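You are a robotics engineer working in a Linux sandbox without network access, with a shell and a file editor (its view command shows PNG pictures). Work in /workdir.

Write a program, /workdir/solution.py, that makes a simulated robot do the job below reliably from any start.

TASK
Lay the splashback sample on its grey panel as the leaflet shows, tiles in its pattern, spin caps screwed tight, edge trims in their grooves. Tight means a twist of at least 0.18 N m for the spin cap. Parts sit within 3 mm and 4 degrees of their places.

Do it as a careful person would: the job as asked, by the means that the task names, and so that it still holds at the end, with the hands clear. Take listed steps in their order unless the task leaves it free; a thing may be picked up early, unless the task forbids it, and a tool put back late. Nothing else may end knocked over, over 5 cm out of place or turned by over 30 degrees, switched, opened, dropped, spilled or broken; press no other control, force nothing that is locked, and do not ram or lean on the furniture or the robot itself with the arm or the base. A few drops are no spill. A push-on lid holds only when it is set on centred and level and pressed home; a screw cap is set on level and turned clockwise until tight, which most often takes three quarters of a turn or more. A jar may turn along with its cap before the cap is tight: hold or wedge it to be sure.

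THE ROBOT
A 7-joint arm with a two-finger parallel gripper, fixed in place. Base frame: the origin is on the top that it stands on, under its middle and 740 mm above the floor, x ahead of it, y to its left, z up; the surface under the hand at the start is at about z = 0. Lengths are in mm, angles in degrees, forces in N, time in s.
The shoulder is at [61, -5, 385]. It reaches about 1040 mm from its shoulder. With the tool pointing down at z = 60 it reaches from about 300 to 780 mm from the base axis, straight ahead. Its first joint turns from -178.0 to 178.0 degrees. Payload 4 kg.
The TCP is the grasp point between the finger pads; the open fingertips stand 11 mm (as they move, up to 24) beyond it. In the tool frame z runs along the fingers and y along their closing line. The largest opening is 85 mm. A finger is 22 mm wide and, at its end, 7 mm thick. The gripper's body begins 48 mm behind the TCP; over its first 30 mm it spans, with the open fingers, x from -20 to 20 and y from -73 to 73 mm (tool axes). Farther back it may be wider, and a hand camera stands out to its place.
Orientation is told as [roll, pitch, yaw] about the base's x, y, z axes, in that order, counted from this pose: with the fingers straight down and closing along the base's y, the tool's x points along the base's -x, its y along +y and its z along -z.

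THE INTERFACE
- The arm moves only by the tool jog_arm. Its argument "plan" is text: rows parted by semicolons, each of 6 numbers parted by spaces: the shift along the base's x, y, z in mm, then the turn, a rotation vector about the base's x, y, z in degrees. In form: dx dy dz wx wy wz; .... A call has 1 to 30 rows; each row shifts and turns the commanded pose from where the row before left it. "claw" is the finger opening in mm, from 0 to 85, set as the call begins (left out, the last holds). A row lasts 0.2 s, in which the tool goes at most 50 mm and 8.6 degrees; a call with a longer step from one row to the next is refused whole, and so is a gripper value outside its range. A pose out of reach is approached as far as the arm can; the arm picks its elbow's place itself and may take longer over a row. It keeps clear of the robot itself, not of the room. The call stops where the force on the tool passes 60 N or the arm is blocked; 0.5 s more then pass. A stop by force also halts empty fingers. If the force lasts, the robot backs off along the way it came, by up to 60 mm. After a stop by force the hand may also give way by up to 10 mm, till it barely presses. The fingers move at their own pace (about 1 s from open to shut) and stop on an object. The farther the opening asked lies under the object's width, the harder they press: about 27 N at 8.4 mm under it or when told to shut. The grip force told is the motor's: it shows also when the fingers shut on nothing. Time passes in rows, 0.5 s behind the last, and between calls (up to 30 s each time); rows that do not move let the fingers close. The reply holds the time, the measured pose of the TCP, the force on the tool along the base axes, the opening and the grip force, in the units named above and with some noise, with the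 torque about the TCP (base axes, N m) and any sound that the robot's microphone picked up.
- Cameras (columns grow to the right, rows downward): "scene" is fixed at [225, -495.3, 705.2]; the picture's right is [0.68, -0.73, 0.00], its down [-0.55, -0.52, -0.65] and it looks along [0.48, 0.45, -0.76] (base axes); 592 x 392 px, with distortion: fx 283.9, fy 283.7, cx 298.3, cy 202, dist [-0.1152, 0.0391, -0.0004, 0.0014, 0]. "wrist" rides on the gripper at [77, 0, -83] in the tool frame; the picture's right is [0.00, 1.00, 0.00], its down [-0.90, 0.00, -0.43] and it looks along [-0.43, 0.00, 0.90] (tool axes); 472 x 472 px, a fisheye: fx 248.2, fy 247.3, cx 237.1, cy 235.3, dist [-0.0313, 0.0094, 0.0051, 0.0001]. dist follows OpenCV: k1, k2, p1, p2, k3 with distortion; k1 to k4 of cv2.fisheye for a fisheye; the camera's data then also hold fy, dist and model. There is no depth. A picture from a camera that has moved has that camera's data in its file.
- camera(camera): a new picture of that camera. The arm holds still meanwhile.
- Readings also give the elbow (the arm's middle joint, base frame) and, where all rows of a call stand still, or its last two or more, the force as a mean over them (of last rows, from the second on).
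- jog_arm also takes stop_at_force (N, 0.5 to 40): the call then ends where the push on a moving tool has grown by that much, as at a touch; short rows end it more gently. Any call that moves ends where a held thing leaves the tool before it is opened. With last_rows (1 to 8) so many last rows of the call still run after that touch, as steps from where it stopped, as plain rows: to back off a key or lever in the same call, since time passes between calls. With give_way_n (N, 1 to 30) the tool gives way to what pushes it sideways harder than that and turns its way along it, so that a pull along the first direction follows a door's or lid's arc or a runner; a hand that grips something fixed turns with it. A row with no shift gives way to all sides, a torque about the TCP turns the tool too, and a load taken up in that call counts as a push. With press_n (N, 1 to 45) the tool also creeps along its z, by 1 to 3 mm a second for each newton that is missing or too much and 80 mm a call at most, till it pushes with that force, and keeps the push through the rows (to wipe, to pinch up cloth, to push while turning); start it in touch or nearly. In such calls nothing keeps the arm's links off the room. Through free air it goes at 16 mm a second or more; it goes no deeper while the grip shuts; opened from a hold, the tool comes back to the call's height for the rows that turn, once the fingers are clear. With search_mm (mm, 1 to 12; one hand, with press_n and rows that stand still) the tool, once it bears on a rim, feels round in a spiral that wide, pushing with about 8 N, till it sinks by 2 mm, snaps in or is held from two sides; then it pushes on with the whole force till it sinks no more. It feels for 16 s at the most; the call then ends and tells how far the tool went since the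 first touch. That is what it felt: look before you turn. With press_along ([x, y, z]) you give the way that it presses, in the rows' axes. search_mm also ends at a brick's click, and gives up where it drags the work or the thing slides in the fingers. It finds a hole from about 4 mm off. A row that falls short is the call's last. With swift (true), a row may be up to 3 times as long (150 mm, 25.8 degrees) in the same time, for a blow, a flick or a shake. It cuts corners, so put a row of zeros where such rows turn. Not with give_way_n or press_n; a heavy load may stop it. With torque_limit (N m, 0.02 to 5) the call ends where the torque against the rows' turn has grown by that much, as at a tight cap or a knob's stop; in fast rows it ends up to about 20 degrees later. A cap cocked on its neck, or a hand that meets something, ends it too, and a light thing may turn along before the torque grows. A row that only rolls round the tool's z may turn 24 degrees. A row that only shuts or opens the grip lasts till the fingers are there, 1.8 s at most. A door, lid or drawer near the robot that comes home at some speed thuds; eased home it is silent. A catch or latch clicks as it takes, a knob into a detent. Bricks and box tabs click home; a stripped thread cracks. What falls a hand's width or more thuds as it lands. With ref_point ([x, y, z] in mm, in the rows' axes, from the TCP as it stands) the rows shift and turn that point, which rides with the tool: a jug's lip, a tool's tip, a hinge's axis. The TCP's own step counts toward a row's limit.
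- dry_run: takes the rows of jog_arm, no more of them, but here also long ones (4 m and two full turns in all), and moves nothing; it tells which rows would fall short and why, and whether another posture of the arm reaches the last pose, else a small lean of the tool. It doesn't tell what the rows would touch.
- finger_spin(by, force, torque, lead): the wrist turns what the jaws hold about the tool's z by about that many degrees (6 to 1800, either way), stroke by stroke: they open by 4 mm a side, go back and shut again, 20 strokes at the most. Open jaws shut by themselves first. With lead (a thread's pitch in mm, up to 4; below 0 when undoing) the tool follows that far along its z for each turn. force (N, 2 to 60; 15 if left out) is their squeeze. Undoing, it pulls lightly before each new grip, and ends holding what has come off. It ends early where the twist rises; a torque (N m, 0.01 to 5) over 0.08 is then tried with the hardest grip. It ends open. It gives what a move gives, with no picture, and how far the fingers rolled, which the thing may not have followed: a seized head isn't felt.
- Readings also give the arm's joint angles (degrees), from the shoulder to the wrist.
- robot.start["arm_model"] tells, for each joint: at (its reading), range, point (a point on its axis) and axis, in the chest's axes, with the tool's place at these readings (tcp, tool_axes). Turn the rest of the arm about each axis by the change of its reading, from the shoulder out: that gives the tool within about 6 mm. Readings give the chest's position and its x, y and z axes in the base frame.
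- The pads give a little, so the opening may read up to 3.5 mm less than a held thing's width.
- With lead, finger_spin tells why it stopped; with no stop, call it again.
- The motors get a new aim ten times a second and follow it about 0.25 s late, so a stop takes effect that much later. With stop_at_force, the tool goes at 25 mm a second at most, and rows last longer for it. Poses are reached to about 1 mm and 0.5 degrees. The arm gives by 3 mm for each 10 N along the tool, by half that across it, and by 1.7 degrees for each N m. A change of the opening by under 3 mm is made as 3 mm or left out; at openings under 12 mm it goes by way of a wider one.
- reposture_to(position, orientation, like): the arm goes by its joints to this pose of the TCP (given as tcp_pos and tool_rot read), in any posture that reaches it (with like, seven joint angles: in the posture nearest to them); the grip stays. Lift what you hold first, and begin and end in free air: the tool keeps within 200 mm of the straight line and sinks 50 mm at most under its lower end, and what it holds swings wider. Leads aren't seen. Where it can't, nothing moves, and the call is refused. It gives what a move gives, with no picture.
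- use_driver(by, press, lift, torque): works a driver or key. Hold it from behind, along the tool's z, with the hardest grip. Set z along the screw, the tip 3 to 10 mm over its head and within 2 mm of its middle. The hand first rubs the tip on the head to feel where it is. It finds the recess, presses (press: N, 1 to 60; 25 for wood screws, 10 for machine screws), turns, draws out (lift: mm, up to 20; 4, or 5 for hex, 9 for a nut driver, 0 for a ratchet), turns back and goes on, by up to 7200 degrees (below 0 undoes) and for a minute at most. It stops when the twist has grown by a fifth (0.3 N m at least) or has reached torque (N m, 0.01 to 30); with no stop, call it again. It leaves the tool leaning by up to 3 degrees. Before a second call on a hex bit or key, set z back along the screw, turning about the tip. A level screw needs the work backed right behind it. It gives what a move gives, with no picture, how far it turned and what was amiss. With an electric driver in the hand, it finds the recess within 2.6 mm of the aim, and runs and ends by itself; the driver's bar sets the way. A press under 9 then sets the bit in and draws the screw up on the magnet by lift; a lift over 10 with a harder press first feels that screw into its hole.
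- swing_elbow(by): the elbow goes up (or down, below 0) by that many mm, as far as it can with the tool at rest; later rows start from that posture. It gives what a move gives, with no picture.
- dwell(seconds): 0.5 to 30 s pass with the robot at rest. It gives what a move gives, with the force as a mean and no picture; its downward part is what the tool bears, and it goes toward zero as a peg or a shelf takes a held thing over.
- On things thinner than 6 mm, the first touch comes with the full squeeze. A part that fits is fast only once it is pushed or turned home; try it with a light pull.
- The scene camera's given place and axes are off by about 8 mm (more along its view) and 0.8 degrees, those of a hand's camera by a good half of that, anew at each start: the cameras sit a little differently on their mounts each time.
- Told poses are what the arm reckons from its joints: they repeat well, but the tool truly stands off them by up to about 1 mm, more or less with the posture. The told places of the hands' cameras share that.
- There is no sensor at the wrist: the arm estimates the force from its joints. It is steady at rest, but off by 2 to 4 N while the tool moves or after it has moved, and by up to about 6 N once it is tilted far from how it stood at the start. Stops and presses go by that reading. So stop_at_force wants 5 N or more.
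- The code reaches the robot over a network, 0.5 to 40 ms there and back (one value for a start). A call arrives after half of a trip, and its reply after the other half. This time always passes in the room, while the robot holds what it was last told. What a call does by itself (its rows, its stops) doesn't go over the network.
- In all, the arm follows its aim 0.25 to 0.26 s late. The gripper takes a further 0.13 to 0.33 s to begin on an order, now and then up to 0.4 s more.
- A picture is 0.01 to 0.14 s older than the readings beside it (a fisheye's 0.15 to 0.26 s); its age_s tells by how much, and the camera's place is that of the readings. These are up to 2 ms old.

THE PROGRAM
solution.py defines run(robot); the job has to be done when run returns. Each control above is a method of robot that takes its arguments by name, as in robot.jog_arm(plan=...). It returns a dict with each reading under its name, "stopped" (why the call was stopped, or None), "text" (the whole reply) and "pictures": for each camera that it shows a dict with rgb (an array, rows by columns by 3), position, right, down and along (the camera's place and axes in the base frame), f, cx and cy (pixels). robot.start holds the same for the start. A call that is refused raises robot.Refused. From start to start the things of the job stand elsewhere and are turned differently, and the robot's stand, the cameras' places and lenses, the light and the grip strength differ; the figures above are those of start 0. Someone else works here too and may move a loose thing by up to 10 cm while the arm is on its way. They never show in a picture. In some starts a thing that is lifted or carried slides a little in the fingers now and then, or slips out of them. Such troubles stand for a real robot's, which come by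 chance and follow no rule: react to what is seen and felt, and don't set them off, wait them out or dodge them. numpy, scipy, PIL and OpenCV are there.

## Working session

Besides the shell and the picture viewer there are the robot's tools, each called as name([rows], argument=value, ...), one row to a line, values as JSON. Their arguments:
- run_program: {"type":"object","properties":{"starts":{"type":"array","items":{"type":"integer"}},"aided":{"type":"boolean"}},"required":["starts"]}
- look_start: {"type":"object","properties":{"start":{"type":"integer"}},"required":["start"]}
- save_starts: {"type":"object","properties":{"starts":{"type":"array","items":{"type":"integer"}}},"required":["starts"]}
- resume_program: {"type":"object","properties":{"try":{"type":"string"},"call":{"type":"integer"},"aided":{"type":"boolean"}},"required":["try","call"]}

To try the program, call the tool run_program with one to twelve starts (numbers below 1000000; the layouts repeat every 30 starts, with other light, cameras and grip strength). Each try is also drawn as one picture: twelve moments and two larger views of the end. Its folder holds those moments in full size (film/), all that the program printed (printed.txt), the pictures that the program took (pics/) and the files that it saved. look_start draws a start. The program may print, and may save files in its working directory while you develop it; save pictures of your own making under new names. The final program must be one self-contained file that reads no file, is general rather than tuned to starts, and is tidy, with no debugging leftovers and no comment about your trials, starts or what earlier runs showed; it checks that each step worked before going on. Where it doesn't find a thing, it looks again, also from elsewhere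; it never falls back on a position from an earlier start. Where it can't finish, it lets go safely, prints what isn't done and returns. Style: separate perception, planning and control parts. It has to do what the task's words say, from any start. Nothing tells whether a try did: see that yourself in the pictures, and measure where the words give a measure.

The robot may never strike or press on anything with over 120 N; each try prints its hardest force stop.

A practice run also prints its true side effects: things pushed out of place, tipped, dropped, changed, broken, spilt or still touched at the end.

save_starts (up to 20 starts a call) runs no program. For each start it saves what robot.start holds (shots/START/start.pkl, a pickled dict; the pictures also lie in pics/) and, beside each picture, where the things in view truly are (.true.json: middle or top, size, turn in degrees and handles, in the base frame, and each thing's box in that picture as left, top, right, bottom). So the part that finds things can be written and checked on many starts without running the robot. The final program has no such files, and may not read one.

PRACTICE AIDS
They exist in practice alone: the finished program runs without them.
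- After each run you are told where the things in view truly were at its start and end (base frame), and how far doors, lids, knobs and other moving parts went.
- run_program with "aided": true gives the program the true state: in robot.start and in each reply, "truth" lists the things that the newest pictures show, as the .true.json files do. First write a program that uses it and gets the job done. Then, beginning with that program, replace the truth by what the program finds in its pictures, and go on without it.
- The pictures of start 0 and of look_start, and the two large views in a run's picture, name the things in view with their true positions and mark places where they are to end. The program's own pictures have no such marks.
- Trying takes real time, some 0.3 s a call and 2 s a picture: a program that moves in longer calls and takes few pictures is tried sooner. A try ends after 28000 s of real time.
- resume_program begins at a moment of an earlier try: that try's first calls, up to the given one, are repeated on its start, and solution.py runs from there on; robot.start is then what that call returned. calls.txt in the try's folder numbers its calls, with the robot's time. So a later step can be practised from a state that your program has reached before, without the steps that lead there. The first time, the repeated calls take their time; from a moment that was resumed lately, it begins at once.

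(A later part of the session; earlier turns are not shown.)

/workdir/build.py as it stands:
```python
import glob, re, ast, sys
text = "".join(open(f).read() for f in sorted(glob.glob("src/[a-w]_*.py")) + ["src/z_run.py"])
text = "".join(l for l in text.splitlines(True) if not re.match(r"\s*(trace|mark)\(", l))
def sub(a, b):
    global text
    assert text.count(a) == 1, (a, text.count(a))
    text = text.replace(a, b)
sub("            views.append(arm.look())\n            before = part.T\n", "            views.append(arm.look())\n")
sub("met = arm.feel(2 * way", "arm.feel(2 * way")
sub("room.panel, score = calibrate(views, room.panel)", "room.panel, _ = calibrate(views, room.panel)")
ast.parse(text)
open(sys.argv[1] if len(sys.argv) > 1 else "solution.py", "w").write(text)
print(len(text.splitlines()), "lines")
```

View /workdir/v/a.png

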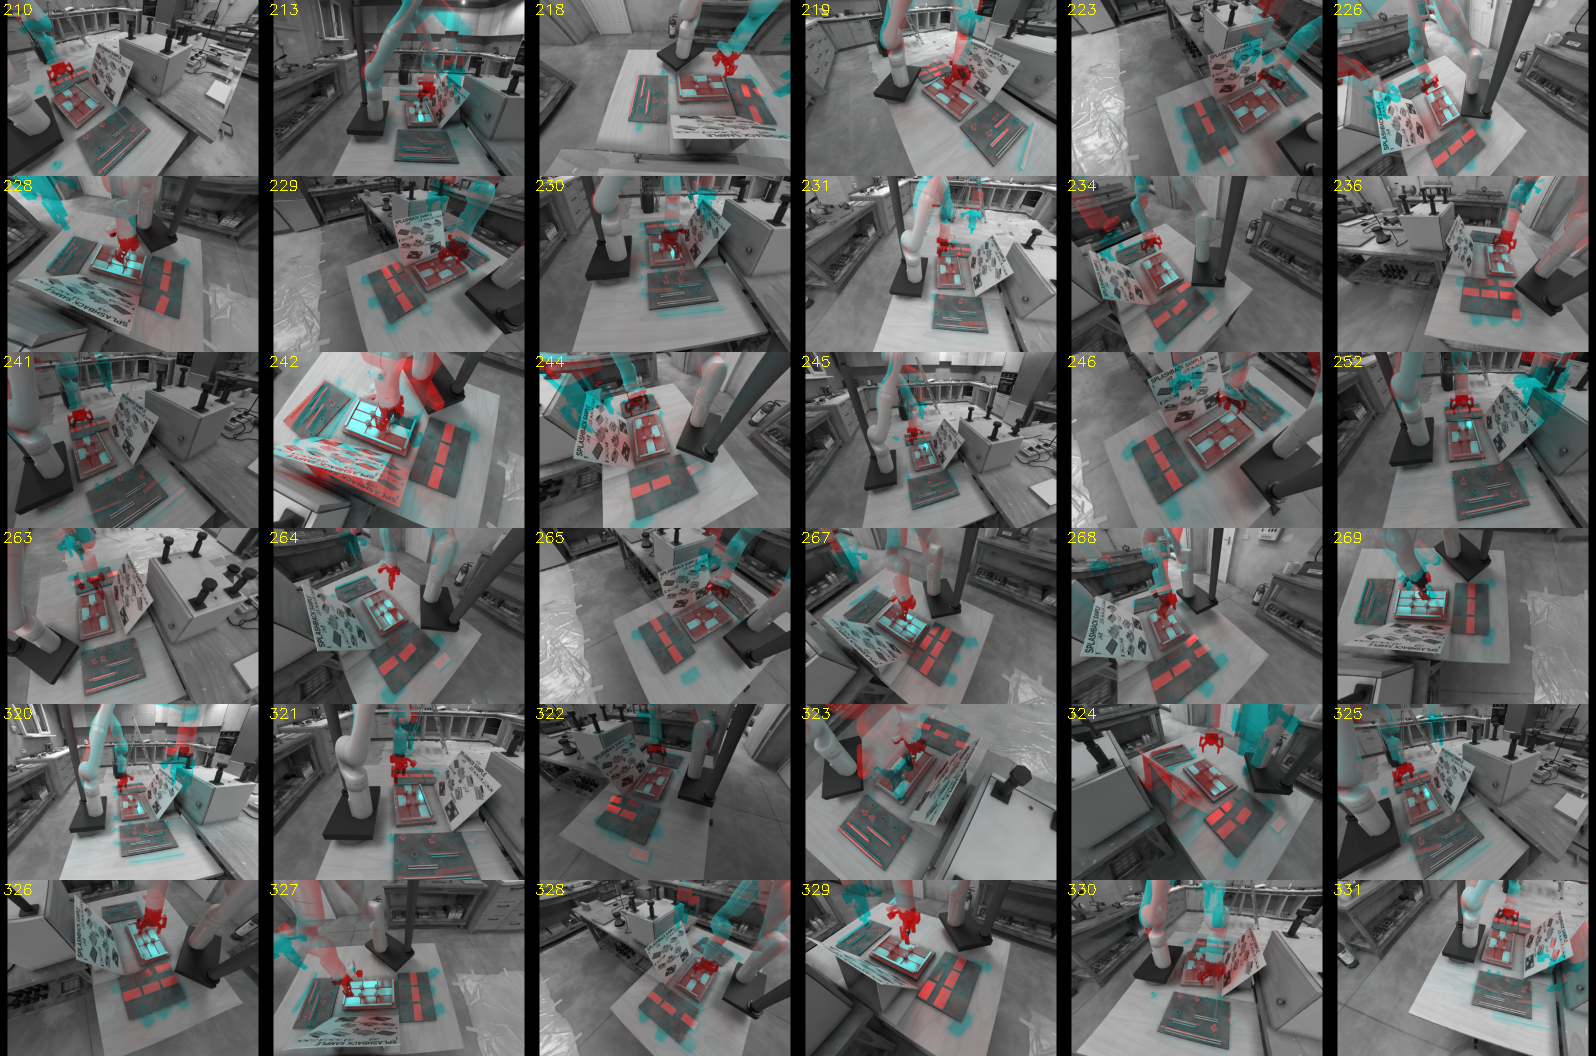

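```bash
cd /workdir && python3 build.py final.py && python3 lint.py final.py; cp final_024.py solution.py; wc -l src/*.py final.py; cat src/f_room.py; grep -n "leaflet" src/*.py | grep -v "^src/f_room"
```

```text
2407 lines
longest line 165 over 150: 5
2386 print(f"{slot.name if slot else 'last look'}: {trouble}")
2396 print(f"letting go: {trouble}")
2398 print("Not done: " + ", ".join(undone) + "." if undone else "The sample is laid.")
2406 print(f"Giving up: {trouble}.")
    91 src/a_head.py
   279 src/b_shapes.py
   107 src/c_cam.py
    87 src/d_fit.py
   136 src/e_find.py
   446 src/f_room.py
    74 src/k_kin.py
    94 src/l_route.py
   172 src/m_grasp.py
   281 src/n_plan.py
   141 src/p_arm.py
   512 src/r_job.py
    64 src/x_exp.py
     9 src/z_run.py
  2407 final.py
  4900 total


KIT = {"blue": (TILE, "blue", 3), "green": (TILE, "green", 3), "cream": (TILE, "cream", 3), "cap": (CAP, "red", 4),
       "long trim": (LONG_TRIM, "grey", 1), "short trim": (SHORT_TRIM, "grey", 2), "post": (POST, "grey", 4)}
ROBOT_STAND = [Box.span((-90, 123), (-131, 217), (69, 103)), Box.span((-85, 115), (-85, 85), (103, 330)),      # foot plate, first joint
               Box.span((-101, -9), (124, 216), (103, 112)), Box.span((-90, -20), (137, 207), (112, 900)),     # mast
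               *(Box(flat_pose(0, 0, 35, yaw), (111, 46, 35)) for yaw in (0, 45, 90, 135))]                    # round foot
LEAFLET_SHEET = Box.span((-218, 218), (0, 310), (-25, 1)).moved(SHEET)
FURNITURE = [LEAFLET_SHEET, Box.span((-218, 218), (60, 240), (0, 105)), Box.span((-260, 420), (215, 800), (0, 450))]
BEHIND_ROBOT = Box.span((-1500, 1500), (-1500, -680), (0, 1500))
BENCH = Box.span((-565, 620), (-600, 195), (-50, 80))      # these four in the leaflet's frame


def paint_of(kind, T):
    """The paint that a part at the pose T shows from above."""
    return "bare" if KIT[kind][0] is TILE and T[2, 2] < -0.35 else KIT[kind][1]


class Part:
    """A part of the kit and where it is. `slot` is the place in the sample that it fills, if it does."""

    def __init__(self, kind, T, score):
        self.kind, self.T, self.score, self.slot = kind, T, score, None
        self.tried = []         # the grasps that have been tried on it as it lies
        self.studied = False    # whether it has been looked at from all sides since it was last touched
        self.doubtful = bool(self.shape.ends)       # what looks like a trim from afar may be the other one, or none

    @property
    def shape(self):
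        return KIT[self.kind][0]

    @property
    def paint(self):
        return paint_of(self.kind, self.T)

    @property
    def middle(self):
        return apply(self.T, self.shape.middle)

    def boxes(self):
        return [box.moved(self.T) for box in self.shape.boxes]


class Room:
    """What is known of the things around the robot."""

    def __init__(self):
        self.panel = self.leaflet = None
        self.trays, self.parts = [], []
        self.phantoms = []              # what looked like a part, though the fingers or a closer look found nothing there
        self.dropped = []               # of each kind the part that has last been lost from sight, the latest first
        self.unexplored = 275.0         # below this height there may be things that are not known yet

    def move_panel(self, T):
        T = shifted(T, Z * (PANEL_TOP - T[2, 3]))
        for part in self.parts:
            if part.slot:
                part.T = T @ inverse(self.panel) @ part.T
        self.panel = T

    def sample(self):
        """The shape of the panel with the tiles that are laid on it."""
        shape, placed = Shape("sample", PANEL.boxes), [part for part in self.parts if part.slot]
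        shape.hiders = [box.moved(part.slot.local) for part in placed for box in part.shape.hiders or part.shape.boxes[:1]]
        shape.step, shape.edges, shape.rounded = 8.0, PANEL.edges, PANEL.rounded
        for x, y in (part.slot.local[:2, 3] for part in placed if part.shape is TILE):
            shape.rectangle((x - 49.55, x + 49.55), (y - 24.55, y + 24.55), TILE_HEIGHT, plain=True)
        return shape

    def furniture(self):
        return [] if self.leaflet is None else [box.moved(self.leaflet) for box in FURNITURE]

    def tall_things(self):
        return self.furniture() + [box for box in self.part_boxes() if box.high[2] > 120]

    def floors(self):
        things = self.trays + ([] if self.panel is None else [(PANEL, self.panel)])
        return [box.moved(T) for shape, T in things for box in shape.boxes]

    def part_boxes(self, but=None):
        """The boxes of all parts but one, or but those of a list."""
        return [box for part in self.parts if part not in (but if isinstance(but, list) else [but]) for box in part.boxes()]

    def loose(self, kind=None):
        return [part for part in self.parts if not part.slot and kind in (None, part.kind)]

    def heights(self, but):
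        """A function that gives, for points, the height of the highest thing at that place."""
        image = np.zeros((1000, 1000), np.float32)
        for box in sorted(ROBOT_STAND + self.furniture() + self.floors() + self.part_boxes(but), key=lambda box: box.high[2]):
            cv2.fillConvexPoly(image, cv2.convexHull(np.round(box.corners()[:, :2] / 2 + 500).astype(np.int32)), float(box.high[2]))
        return lambda points: sample(image, np.round(points[..., :2] / 2 + 500))

    def obstacles(self, but=None):
        unknown = [] if self.leaflet is None else [BEHIND_ROBOT.moved(self.leaflet)]
        if self.unexplored:
            unknown.append(Box.span((-2000, 2000), (-2000, 2000), (0, self.unexplored)))
        return ROBOT_STAND + self.furniture() + self.floors() + self.part_boxes(but) + unknown

    def levels(self, point, reach):
        """The heights of what a thing near the point may rest on."""
        tiles = [box for part in self.parts if part.shape is TILE and tilt_of(part.T) < 2 for box in part.boxes() if box.high[2] < point[2] + 2]
        boxes = [box for box in self.floors() + tiles if box.distance(np.r_[point[:2], box.T[2, 3]]) < reach]
        covered = any(box.grown((-reach, -reach, 1)).distance(np.r_[point[:2], box.high[2]]) < 0 for box in boxes)
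        sunk = np.linalg.norm(np.array(POCKETS + SHORT_GROOVES + [LONG_GROOVE]) - apply(inverse(self.panel), point)[:2], axis=1).min() < 8
        return sorted({round(box.high[2]) for box in boxes} | (set() if covered else {0}) | ({PANEL_TOP - POCKET_DEPTH} if sunk else set()))

    def on_panel(self, part):
        return np.all(np.abs(apply(inverse(self.panel) @ part.T, part.shape.points))[:, :2] < PANEL.boxes[0].half[:2], 1).any()

    def missing(self, kind):
        return KIT[kind][2] - sum(part.kind == kind for part in self.parts)

    def forget(self, part):
        self.parts = [other for other in self.parts if other is not part]
        self.dropped = [part] + [other for other in self.dropped if other.kind != part.kind]

    def add(self, part, views):
        """Take in a part. If the kit is complete already, it must be a known one that has been moved here from near by."""
        def distance(other):
            return np.linalg.norm(other.middle - part.middle)

        if any(other.kind == part.kind and other.boxes()[0].distance(part.middle) < 12 for other in self.phantoms):
            return False
        if self.missing(part.kind) <= 0:
            stale = [other for other in self.loose(part.kind) if distance(other) < 130 and not any(self.in_sight(other, view) for view in views)]
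            if part.score < 0.42 or not stale:
                return False
            self.parts.remove(min(stale, key=distance))
        if any(other.shape is part.shape is CAP and distance(other) < 110 and other.T[:3, 2] @ part.T[:3, 2] < -0.3 for other in self.dropped):
            part.T = part.T @ END_FOR_END       # a cap's ends look alike, so it is taken to point as it did
        self.parts.append(part)
        return True

    def in_sight(self, part, view):
        """Whether the picture shows most of the part, from near by and from above."""
        points, eye = part.shape.skin(part.T), view.pose[:3, 3]
        if part.shape.stands_tall(part.T):
            return np.mean(view.shows(apply(part.T, part.shape.points))) > 0.3 and np.linalg.norm(eye - part.middle) < 300
        hidden = np.any([box.hides(points, eye) for box in self.hiders(part.middle, part)], 0)
        return np.mean(view.shows(points) & ~hidden) > 0.5 and unit(eye - part.middle)[2] > 0.5

    def hiders(self, point, but=None, reach=60):
        near = [box for box in self.part_boxes(but) if box.distance(point) < reach]
        return near + ROBOT_STAND[:1] + self.furniture()[:1]


def attitudes(shape, heading):
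    """The ways in which a part may be turned: first the usual ones, then the rare ones."""
    def turned(headings, tips, rolls=(0,)):
        return [turn(Z, a) @ turn(X, b) @ turn(Z, c) for a in headings for b in tips for c in rolls]

    if shape is TILE:
        return turned(heading + np.arange(0, 180, 6), [0]), \
            turned(heading + np.arange(0, 180, 10), (-15, 15)) + turned(heading + np.arange(0, 180, 10), (-12, 12), [90])
    if shape is POST:
        return turned(range(0, 90, 10), [0]), \
            turned(range(0, 360, 12), (99, 85)) + turned(range(0, 360, 20), (25, 60), (0, 30, 60))
    if shape is CAP:
        return turned([0], [0]), turned(range(0, 180, 12), [90]) + turned(range(0, 360, 30), (25, 60))
    return turned(heading + np.arange(-3, 3.1, 1), (0, 90, -90)), turned(heading + np.arange(-6, 6.1, 1.5), (180, 45, -45, 135, -135))


def fallen(heading, face_down):
    """All the ways in which a tile may come to lie after a fall, as one list."""
    tips = [(0, 0)] + list(itertools.product(range(0, 360, 45), (10, 22, 35, 48, 62, 78)))
    return [[turn(Z, heading + yaw) @ turn(turn(Z, axis) @ X, tip) @ turn(X, 180 * face_down) for yaw in range(0, 180, 9) for axis, tip in tips]]


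def seen_through(shape, T, views, room):
    """The share of the panel's marks that show although a thing at the pose T would hide them."""
    found, count = 0.0, 10
    for view in views:
        relative = inverse(view.pose) @ room.panel
        marks = Matches(view, PANEL, relative, 1.5)
        hidden = shape.boxes[0].moved(T).grown(-1).hides(apply(room.panel, marks.points), view.pose[:3, 3])
        found, count = found + np.sum(marks.weight * hidden * (np.abs(marks.errors(relative)) < 0.8)), count + hidden.sum()
    return found / count


def judge(kind, T, views, room, but=None, free=ANY_WAY, reaches=(5, 3, 2, 1.5), stiffness=0.02):
    """Fit a part of that kind near the pose T; returns its pose and a score from its edges and its colour."""
    shape, paint = KIT[kind][0], paint_of(kind, T)
    point = apply(T, shape.middle)
    T, score = fit(shape, T, views, free, reaches, stiffness, room.hiders(point, but, 60 + np.ptp(shape.points[:, 0]) / 2))
    colour = np.mean(sorted(painted(shape, T, np.zeros((1, 3)), [view], paint)[0] for view in views)[-2:])
    panel = PANEL.boxes[0].moved(shifted(room.panel, -Z * POCKET_DEPTH * (paint == "grey")))
    sunk = -min(clearance(apply(T, np.r_[shape.points, [shape.middle]]), room.part_boxes(but) + room.furniture() + [panel]), 0)
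    if shape.ends:
        score *= np.clip(1.5 - 2.5 * seen_through(shape, T, views, room), 0, 1)
    if shape.ends and abs(T[2, 2]) > 0.9:       # on edge, it looks much the same either way up
        tongue_up = fit(shape.ridge, T if T[2, 2] > 0 else T @ UPSET, views, SLIDING, (2, 1.5), 20)[1] > 0.22
        score *= 1 if tongue_up == (T[2, 2] < 0) else 0.65
    glare = 0.3 * (shape is TILE and but is not None)      # a known tile may look white in places
    return T, score * np.clip(colour / 0.8 + glare, 0, 1) * np.clip(1.6 - sunk / 4, 0, 1)


def supported(shape, T, room, but):
    """Whether a thing at the pose T touches other things on all sides of its middle, without sinking into them."""
    points, middle = apply(T, shape.points), apply(T, shape.middle)
    gaps = np.min([points[:, 2]] + [box.distance(points) for box in room.floors() + room.hiders(middle, but, 160)], 0)
    around = (points[gaps < 2.5] - middle) @ np.array([turn(Z, a) @ X for a in range(0, 360, 30)]).T
    return gaps.min() > -2.5 and around.max(0, initial=-99).min() > -3


def settle(kind, T, score, views, room, but=None, others=()):
    """Parts mostly lie flat on a known level. That is tried near the pose T and near the others, and taken unless T is clearly better."""
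    shape, fits = KIT[kind][0], []
    for start in (start for start in (T, *others) if shape.slope(start) < (25 if shape.ends else 9)):
        middle = apply(start, shape.middle)
        for guess in (shape.resting(shape.resting_turn(start), *middle[:2], level) for level in room.levels(middle, 12)):
            if abs(apply(guess, shape.middle)[2] - middle[2]) < 8:
                flat, flat_score = judge(kind, guess, views, room, but, RISING, (4, 2, 1.5), np.array([0.02, 0.02, 6, 0.02]))
                rise = flat[2, 3] - guess[2, 3]
                fits.append((shifted(flat, -Z * rise), flat_score * np.clip(1.4 - abs(rise) / 4, 0, 1)))
    flat, flat_score = max(fits, key=lambda result: result[1], default=(T, 0))
    leans = shape.slope(T) > 9 or abs(T[2, 0]) > 0.02 if shape.ends else shape.slope(T) > 3
    if flat_score > (0.85 if leans and supported(shape, T, room, but) else 0.7) * score:
        T, score = flat, max(score, flat_score)
    if shape is CAP and 10 < tilt_of(T) < 170:      # it has no front: its y is taken to be level
        side = unit(np.cross(Z, T[:3, 2]))
        T = pose(T[:3, 3], np.c_[np.cross(side, T[:3, 2]), side, T[:3, 2]])
    return T, score


def identify(kind, paint, points, views, room, any_way):
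    """The best pose of a part of that kind that makes a patch of the paint, given as points, and its score."""
    shape = KIT[kind][0]
    middle, heading, (length, _) = main_axis(points)
    views, size = facing(views, middle, 3), np.ptp(shape.points[:, 0])
    along, across = (max(12, abs(size - length) / 2 + 8) if size > 50 else 12), (21 if shape is TILE else 12)
    levels = np.array(room.levels(middle + Z * 20 * any_way, size / 2 + 8), float)
    shifts = lattice(np.arange(-along, along + 1, 3), np.arange(-across, across + 1, 3 if shape is TILE else 2), levels) @ turn(Z, heading).T
    best = (None, 0.0)
    for turns in fallen(heading, paint == "bare") if any_way else attitudes(shape, heading):
        if views and best[1] < 0.5:
            guesses = search(shape, [shape.resting(R, *middle[:2], 0) for R in turns], shifts, views[:2], 16 if any_way else 5, paint)
            best = max([best] + [judge(kind, T, views, room) for T in guesses], key=lambda result: result[1])
    return settle(kind, *best, views, room) if best[1] else best


def patches(view, paint, room):
    """The patches of a paint that lie on the bench, each as points on the table's plane."""
    mask = view.paints[paint]
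    if paint == "grey":
        outline = view.project(PANEL.boxes[0].moved(room.panel).grown(2).outline(10))
        on_panel = cv2.fillConvexPoly(np.zeros(mask.shape, np.uint8), cv2.convexHull(np.round(outline).astype(np.int32)), 1)
< truncated lines 271-285 >
...o the room those parts of the kinds that show the paint in the pictures and are not known yet.

    With `any_way` a tile is sought that has fallen, and may lie on top of others.
    """
    failed = []
    for *_, points, pixels_each, eye in sorted((p for view in views for p in patches(view, paint, room)), key=lambda p: p[:2]):
        while not any_way or (room.missing(kinds[0]) > 0 and len(failed) < 4):
            known = [box for part in room.parts if not any_way or part.paint == paint for box in part.boxes()]
            near = [box.grown(4) for box in known if box.distance(points).min() < 70]
            points = points[~np.any([box.hides(points, eye) for box in near] + [np.zeros(len(points))], 0)]
            area = len(points) * pixels_each * (np.linalg.norm(points.mean(0) - eye) / 248) ** 2 if len(points) > 8 else 0
            if area < (1200 if KIT[kinds[0]][0] is TILE else 220):
                break
            floor = room.levels(points.mean(0), 1)[-1]
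            raised = eye + (points - eye) * (1 - (floor + 16) / eye[2])
            middle, _, (length, _) = main_axis(raised)
            if sum(np.linalg.norm(middle - other) < 15 for other in failed) > 1:
                break
            fits = [(kind, *identify(kind, paint, raised, views, room, any_way)) for kind in kinds
                    if paint != "grey" or (length > 70) != (kind == "post") or 55 < length < 110]
            kind, T, score = max(fits, key=lambda result: result[2], default=(None, None, 0))
            if score < SURE * (1.5 if any_way else 1) or not room.add(Part(kind, T, score), views):
                failed.append(middle)
                break


def paint_share(part, views, room):
    """The largest share of the part's place that shows its colour in a picture; 0 where that colour may be something else's."""
    if part.paint == "grey" and (room.on_panel(part) or part.shape.stands_tall(part.T)):
        return 0.0
    return max(painted(part.shape, part.T, np.zeros((1, 3)), [view], part.paint)[0] for view in views)


def on_level(shape, T, views, room):
    """The pose of a trim near T on the level that its ends show, for its long edges hardly tell. In doubt it has sunk into a groove."""
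    def merit(guess):
        return np.mean([fit(shape.ends, guess, [view], SLIDING, (3, 2, 1.5), np.array([0.3, 0.3, 30]))[1] for view in views[1::2]]) - 0.008 * guess[2, 3]

    rises = np.array(room.levels(apply(T, shape.middle), 12)) - apply(T, shape.points)[:, 2].min()
    best = max((shifted(T, Z * rise) for rise in rises[np.abs(rises) < 8]), key=merit, default=T)
    return fit(shape, best, views, SLIDING, (3, 2, 1.5))[0] if apart(best, T)[0] > 2 else T


def study(trim, views, room):
    """Work out anew how a trim lies, and which one it is, from pictures of its ends and sides in turn; returns False if it is not there."""
    heading, sections, results = yaw_of(trim.T), [], []
    across = lattice([0], np.arange(-18, 19, 1.5), np.arange(0, max(27, trim.middle[2] + 9), 3)) @ turn(Z, heading).T
    for roll in range(0, 360, 45):
        poses = [trim.shape.resting(turn(Z, heading + d) @ turn(X, roll), *trim.middle[:2], 0) for d in (-1.4, -0.7, 0, 0.7, 1.4)]
        sections.append(fit(trim.shape, search(trim.shape, poses, across, views, 1, "grey")[0], views)[0])
    open_to = [part for part in room.parts if part is trim or part.doubtful]
    for kind in ("long trim", "short trim") if trim.doubtful else [trim.kind]:
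        if kind == trim.kind or room.missing(kind) + sum(part.kind == kind for part in open_to) > 0:
            shape, along = KIT[kind][0], np.arange(-115, 116) if trim.doubtful else np.arange(-40, 41)
            guesses = [search(shape.ends, [T], np.outer(along, T[:3, 0]), views, 1, "grey")[0] for T in sections]
            fits = sorted((judge(kind, T, views, room, open_to) for T in guesses), key=lambda result: -result[1])
            T, score = settle(kind, *fits[0], views, room, open_to, [fits[0][0] @ UPSET] + [T for T, _ in fits[1:4]])
            results.append((score * (0.3 + max(painted(shape, T, np.zeros((1, 3)), views, "grey", 1.0)[0], 0)), score, kind, T))
    _, score, kind, T = max(results, key=lambda result: result[0])
    if score < 1.2 * SURE:
        return False
    trim.kind, trim.score, trim.doubtful = kind, score, False
    trim.T = on_level(trim.shape, T, views, room) if trim.shape.slope(T) < 1 else T
    for other in open_to:
        if other is not trim and clearance(apply(other.T, other.shape.points) + Z * 50, [trim.boxes()[0].moved(pose(Z * 50))]) < -2:
            room.forget(other)
    return True


def in_groove(slot, views, room, trim=None):
    """Whether pictures from above show a trim in that place. An empty groove has long edges too, but no such ends."""
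    place = room.panel @ slot.local
    T, score = fit(slot.shape, place, views, SLIDING, (3, 2, 1.5), np.array([0.1, 0.1, 0.5]), room.hiders(apply(place, slot.shape.middle), trim, 200))
    return score > 0.62 and slot.holds(T, room.panel) and fit(slot.shape.ends, place, views, SLIDING, (2, 1.5), np.array([0.3, 0.3, 30]))[1] > 0.33


def track_trim(trim, views, room):
    """A trim mirrors its surroundings, so from a few pictures only a level shift is believed; of one on end, only a shift across the view."""
    if trim.shape.stands_tall(trim.T):
        across = unit(np.cross(Z, trim.middle - views[0].pose[:3, 3]))
        T, score = fit(trim.shape, trim.T, views, np.r_[across, 0, 0, 0][None], stiffness=0.3)
    else:
        T, score = judge(trim.kind, trim.T, views, room, trim, SLIDING, stiffness=np.array([0.1, 0.1, 0.5]))
    trim.T = T if score >= SURE and apart(T, trim.T)[0] < 5 else trim.T
    trim.studied &= score >= 0.8 * SURE
    return score >= 0.8 * SURE or paint_share(trim, views, room) > 0.5


def track(part, views, room, also=()):
    """Bring a part's pose up to date, looking near it and near the poses `also`; returns False if the pictures show that it is no longer there."""
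    seen = [view for view in facing(views, part.middle, 4) if room.in_sight(part, view)][:3]
    if not seen:
        return True
    if part.shape.ends:
        return track_trim(part, seen, room)
    near = [part.T, *also] + search(part.shape, [part.T], lattice(np.arange(-7.5, 8, 1.5), np.arange(-7.5, 8, 1.5), [0]), seen, 1, part.paint)
    T, score = max((judge(part.kind, guess, seen, room, part) for guess in near), key=lambda result: result[1])
    if score < 0.5 and part.shape in (POST, CAP):       # it may have been tipped
        tipped = [part.T @ pose(R=turn(Z, heading) @ turn(X, tip) @ turn(Z, -heading)) for heading in range(0, 360, 45) for tip in (9, 18)]
        guesses = search(part.shape, tipped, lattice(range(-6, 7, 2), range(-6, 7, 2), (0, 2, 4, 6)), seen, 3)
        T, score = max([(T, score)] + [judge(part.kind, guess, seen, room, part) for guess in guesses], key=lambda result: result[1])
    T, score = settle(part.kind, T, score, seen, room, part, near)
    if score >= SURE and (len(seen) > 1 or score > 1.5 * fit(part.shape, part.T, seen, SLIDING, (1.5,), 50)[1]):
        part.T, part.score = T, score
        return True
    return fit(part.shape, part.T, seen, SLIDING, (2, 1.5))[1] >= 0.8 * SURE or paint_share(part, seen, room) > 0.8


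def review(views, room):
    """Bring the loose parts up to date with new pictures: forget those that are gone, add those that have come."""
    for part in room.loose():
        if not track(part, views, room):
            room.forget(part)
    for paint in ("blue", "green", "red", "cream", "grey"):
        discover(views, room, paint, [kind for kind in KIT if KIT[kind][1] == paint])
    for kind in [part.kind for part in room.dropped if part.shape is TILE]:
        discover(views, room, kind, [kind], True)
        discover(views, room, "bare", [kind], True)
    room.dropped = [part for part in room.dropped if room.missing(part.kind) > 0]


def relocate(shape, T, views, hiders=()):
    """The pose of a tray or the panel, and the score. If it is not clearly where it was, it is sought a hand's width around."""
    kept = fit(shape, T, views, SLIDING, (6, 3, 2), hiders=hiders)
    if kept[1] > 0.48:
        return kept
    poses = [T @ flat_pose(0, 0, 0, yaw) for yaw in np.arange(-36, 37, 1.5)]
    guesses = search(shape, poses, lattice(range(-120, 121, 4), range(-120, 121, 4), [0]), views, 4, points=100)
    moved = best_fit(shape, guesses, views, free=SLIDING, reaches=(6, 3, 2), hiders=hiders)
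    return moved if moved[1] > max(1.3 * kept[1], 0.4) else kept


def track_panel(views, room, hiders=()):
    """The panel's pose as the pictures show it, and the score."""
    hiders = list(hiders) + [box for part in room.loose() if room.on_panel(part) for box in part.boxes()]
    rough, score = relocate(room.sample(), room.panel, views, hiders)
    placed = [box.moved(rough @ inverse(room.panel)) for part in room.parts if part.slot for box in part.boxes()]
    return fit(PANEL, rough, views, RISING, (2, 1.5), np.array([0.5, 0.5, 3, 2]), hiders + placed)[0], score


def track_trays(views, room, point):
    """Bring the pose of the tray under the point up to date, if there is one."""
    for n, (shape, T) in enumerate(room.trays):
        if shape.boxes[0].moved(T).distance(point) < 30:
            hiders = ROBOT_STAND + room.furniture()
            T, score = relocate(shape, T, views, hiders)
            room.trays[n] = (shape, T) if score > SURE else room.trays[n]


def red_overlaps(caps, view):
    """For each of some poses of a cap, how well its outline agrees with the red in the picture."""
    def filled(T, radius, heights):
        rims = view.project(apply(T, [turn(Z, angle) @ X * radius + Z * z for angle in range(0, 360, 15) for z in heights]))
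        return cv2.fillConvexPoly(np.zeros_like(view.clear), cv2.convexHull(np.round(rims).astype(np.int32)), 1)

    bodies = [filled(T, 13.6, (0, CAP_HEIGHT)) * (1 - filled(T, 8.4, [0]) * filled(T, 8.4, [CAP_HEIGHT])) * view.clear for T in caps]
    red = view.paints["red"] * cv2.dilate(np.max(bodies, 0), np.ones((15, 15)))
    return np.array([np.sum(body * red) / (np.sum(np.maximum(body, red)) + 1) for body in bodies])


def in_hand(part, grasp, view):
    """The grasp as the picture shows it, and its score. Between the pads a part can only slide and swivel.

    One picture hardly tells how deep and how level a grey part sits; of these only a clear swivel is believed.
    """
    axes, believed, grey = np.kron(np.eye(2), view.tool[:3, :3].T), view.tool @ inverse(grasp), part.paint == "grey"
    kept = fit(part.shape, believed, [view], axes, (3, 2, 1.5), np.array([1.5, 3, 5 + 55 * grey, 8, 4 + 56 * grey, 6]))
    pads = view.tool @ pose(Z * 15)
    poses = [pads @ pose(R=turn(Y, a)) @ inverse(pads) @ believed for a in range(-42, 43, 3)]
    shifts = lattice(np.arange(-14, 15, 2), [0], np.arange(-4, 15, 2)) @ axes[:3, :3]
    guesses = [believed] + search(part.shape, poses, shifts, [view], 3, part.paint)
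    slid = best_fit(part.shape, guesses, [view], free=axes, stiffness=np.array([0.05, 2, 0.05, 5, 0.1, 5]))
    clear = apart(slid[0], believed)[1] > 10 and slid[1] > max(1.3 * kept[1], 0.4) if grey else slid[1] > 1.15 * kept[1] + 0.03
    if clear and part.shape is CAP:
        clear = np.diff(red_overlaps([kept[0], slid[0]], view))[0] > -0.04
    T, score = slid if clear else kept
    return inverse(T) @ view.tool, score


def on_tongue(part, grasp, view, panel):
    """The grasp of a trim that stands with its tongue on the panel, whose pose is taken from the same picture."""
    held = view.tool @ inverse(grasp)
    level = part.shape.resting(turn(Z, yaw_of(held)), *apply(held, part.shape.middle)[:2], panel[2, 3])
    T, _ = fit(part.shape, level, [view], SLIDING, (3, 2, 1.5), np.array([0.5, 0.5, 3]))
    return inverse(shifted(T, Z * (PANEL_TOP - panel[2, 3]))) @ view.tool
src/b_shapes.py:177:# The panel's frame lies in its top face: x along it, y from the worktop edge to the leaflet.
src/b_shapes.py:187:SHEET = pose(R=turn(X, 60))         # the leaflet's face, from the middle of its foot
src/b_shapes.py:204:def leaflet_shape():
src/b_shapes.py:205:    shape = Shape("leaflet", [], 10.0)
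src/b_shapes.py:277:PANEL, LEAFLET, POST, CAP, TILE = panel_shape(), leaflet_shape(), post_shape(), cap_shape(), tile_shape()
src/e_find.py:102:def find_leaflet(views, panel):
src/e_find.py:103:    """The pose of the leaflet's foot, which stands somewhere behind the panel, and its score."""
src/e_find.py:109:def find_tray(shape, views, leaflet, side):
src/e_find.py:110:    """The pose of the tray on that side (-1 is left) of the leaflet, and its score."""
src/e_find.py:111:    poses = [leaflet @ flat_pose(340 * side, -120, 0, yaw) for yaw in range(-12, 13)]
src/e_find.py:112:    shifts = lattice(range(-72, 73, 4), range(-72, 73, 4), [0]) @ leaflet[:3, :3].T
src/e_find.py:127:def read_pattern(views, leaflet):
src/e_find.py:128:    """The colour that the leaflet's view from above gives each tile, by (column, row); None if it is unclear."""
src/e_find.py:130:    paper = shade(views, apply(leaflet @ SHEET, patch + (26, 45, 0)))
src/e_find.py:131:    tones = [shade(views, apply(leaflet @ SHEET, patch + (103 + 34.5 * i, 48 + 17.9 * j, 0))) for i, j in cells]
src/m_grasp.py:164:    """All places, in the leaflet's order."""
src/n_plan.py:106:        spots = apply(self.room.leaflet, lattice(range(-450, 451, 25), range(-375, -24, 25), [0]))
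src/n_plan.py:110:            heading, chosen = flat_pose(0, 0, 0, yaw + yaw_of(self.room.leaflet)), []
src/r_job.py:21:        """Find the panel and the leaflet, and read the pattern."""
src/r_job.py:34:                leaflet, score = find_leaflet(views, panel)
src/r_job.py:35:                pattern = read_pattern(views, leaflet)
src/r_job.py:37:                    room.panel, room.leaflet, room.unexplored, self.slots = panel, leaflet, 64.0, slots_for(pattern)
src/r_job.py:39:        raise Trouble("the panel and the leaflet were not found")
src/r_job.py:51:        heading = yaw_of(room.leaflet)
src/r_job.py:52:        views = [arm.look_at(apply(room.leaflet, (x, y, 0)), 270, [heading, heading + 180]) for x, y in SURVEY]
src/r_job.py:53:        room.trays = [(shape, find_tray(shape, views, room.leaflet, side)[0]) for shape, side in ((TILE_TRAY, -1), (PARTS_TRAY, 1))]
src/r_job.py:116:        stations = sorted(apply(room.leaflet, [(x, y, 0) for x, y in SURVEY + FARTHER]), key=lambda point: np.hypot(*(point - origin[:3, 3])[:2]))
src/x_exp.py:26:    return dict(panel=r.panel,leaflet=r.leaflet,trays=[T for _,T in r.trays],parts=[(p.kind,p.T,p.score,p.slot and p.slot.name) for p in r.parts],mount=job.arm.optics.mount,grey=job.arm.optics.grey,kinds=[s.kind for s in job.slots],call=NCALL[0],aim=job.arm.aim)
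src/x_exp.py:29:    r=job.room; r.panel,r.leaflet,r.unexplored=S['panel'],S['leaflet'],0.0; r.trays=list(zip((TILE_TRAY,PARTS_TRAY),S['trays'])); job.slots=slots_for(PAT)
```

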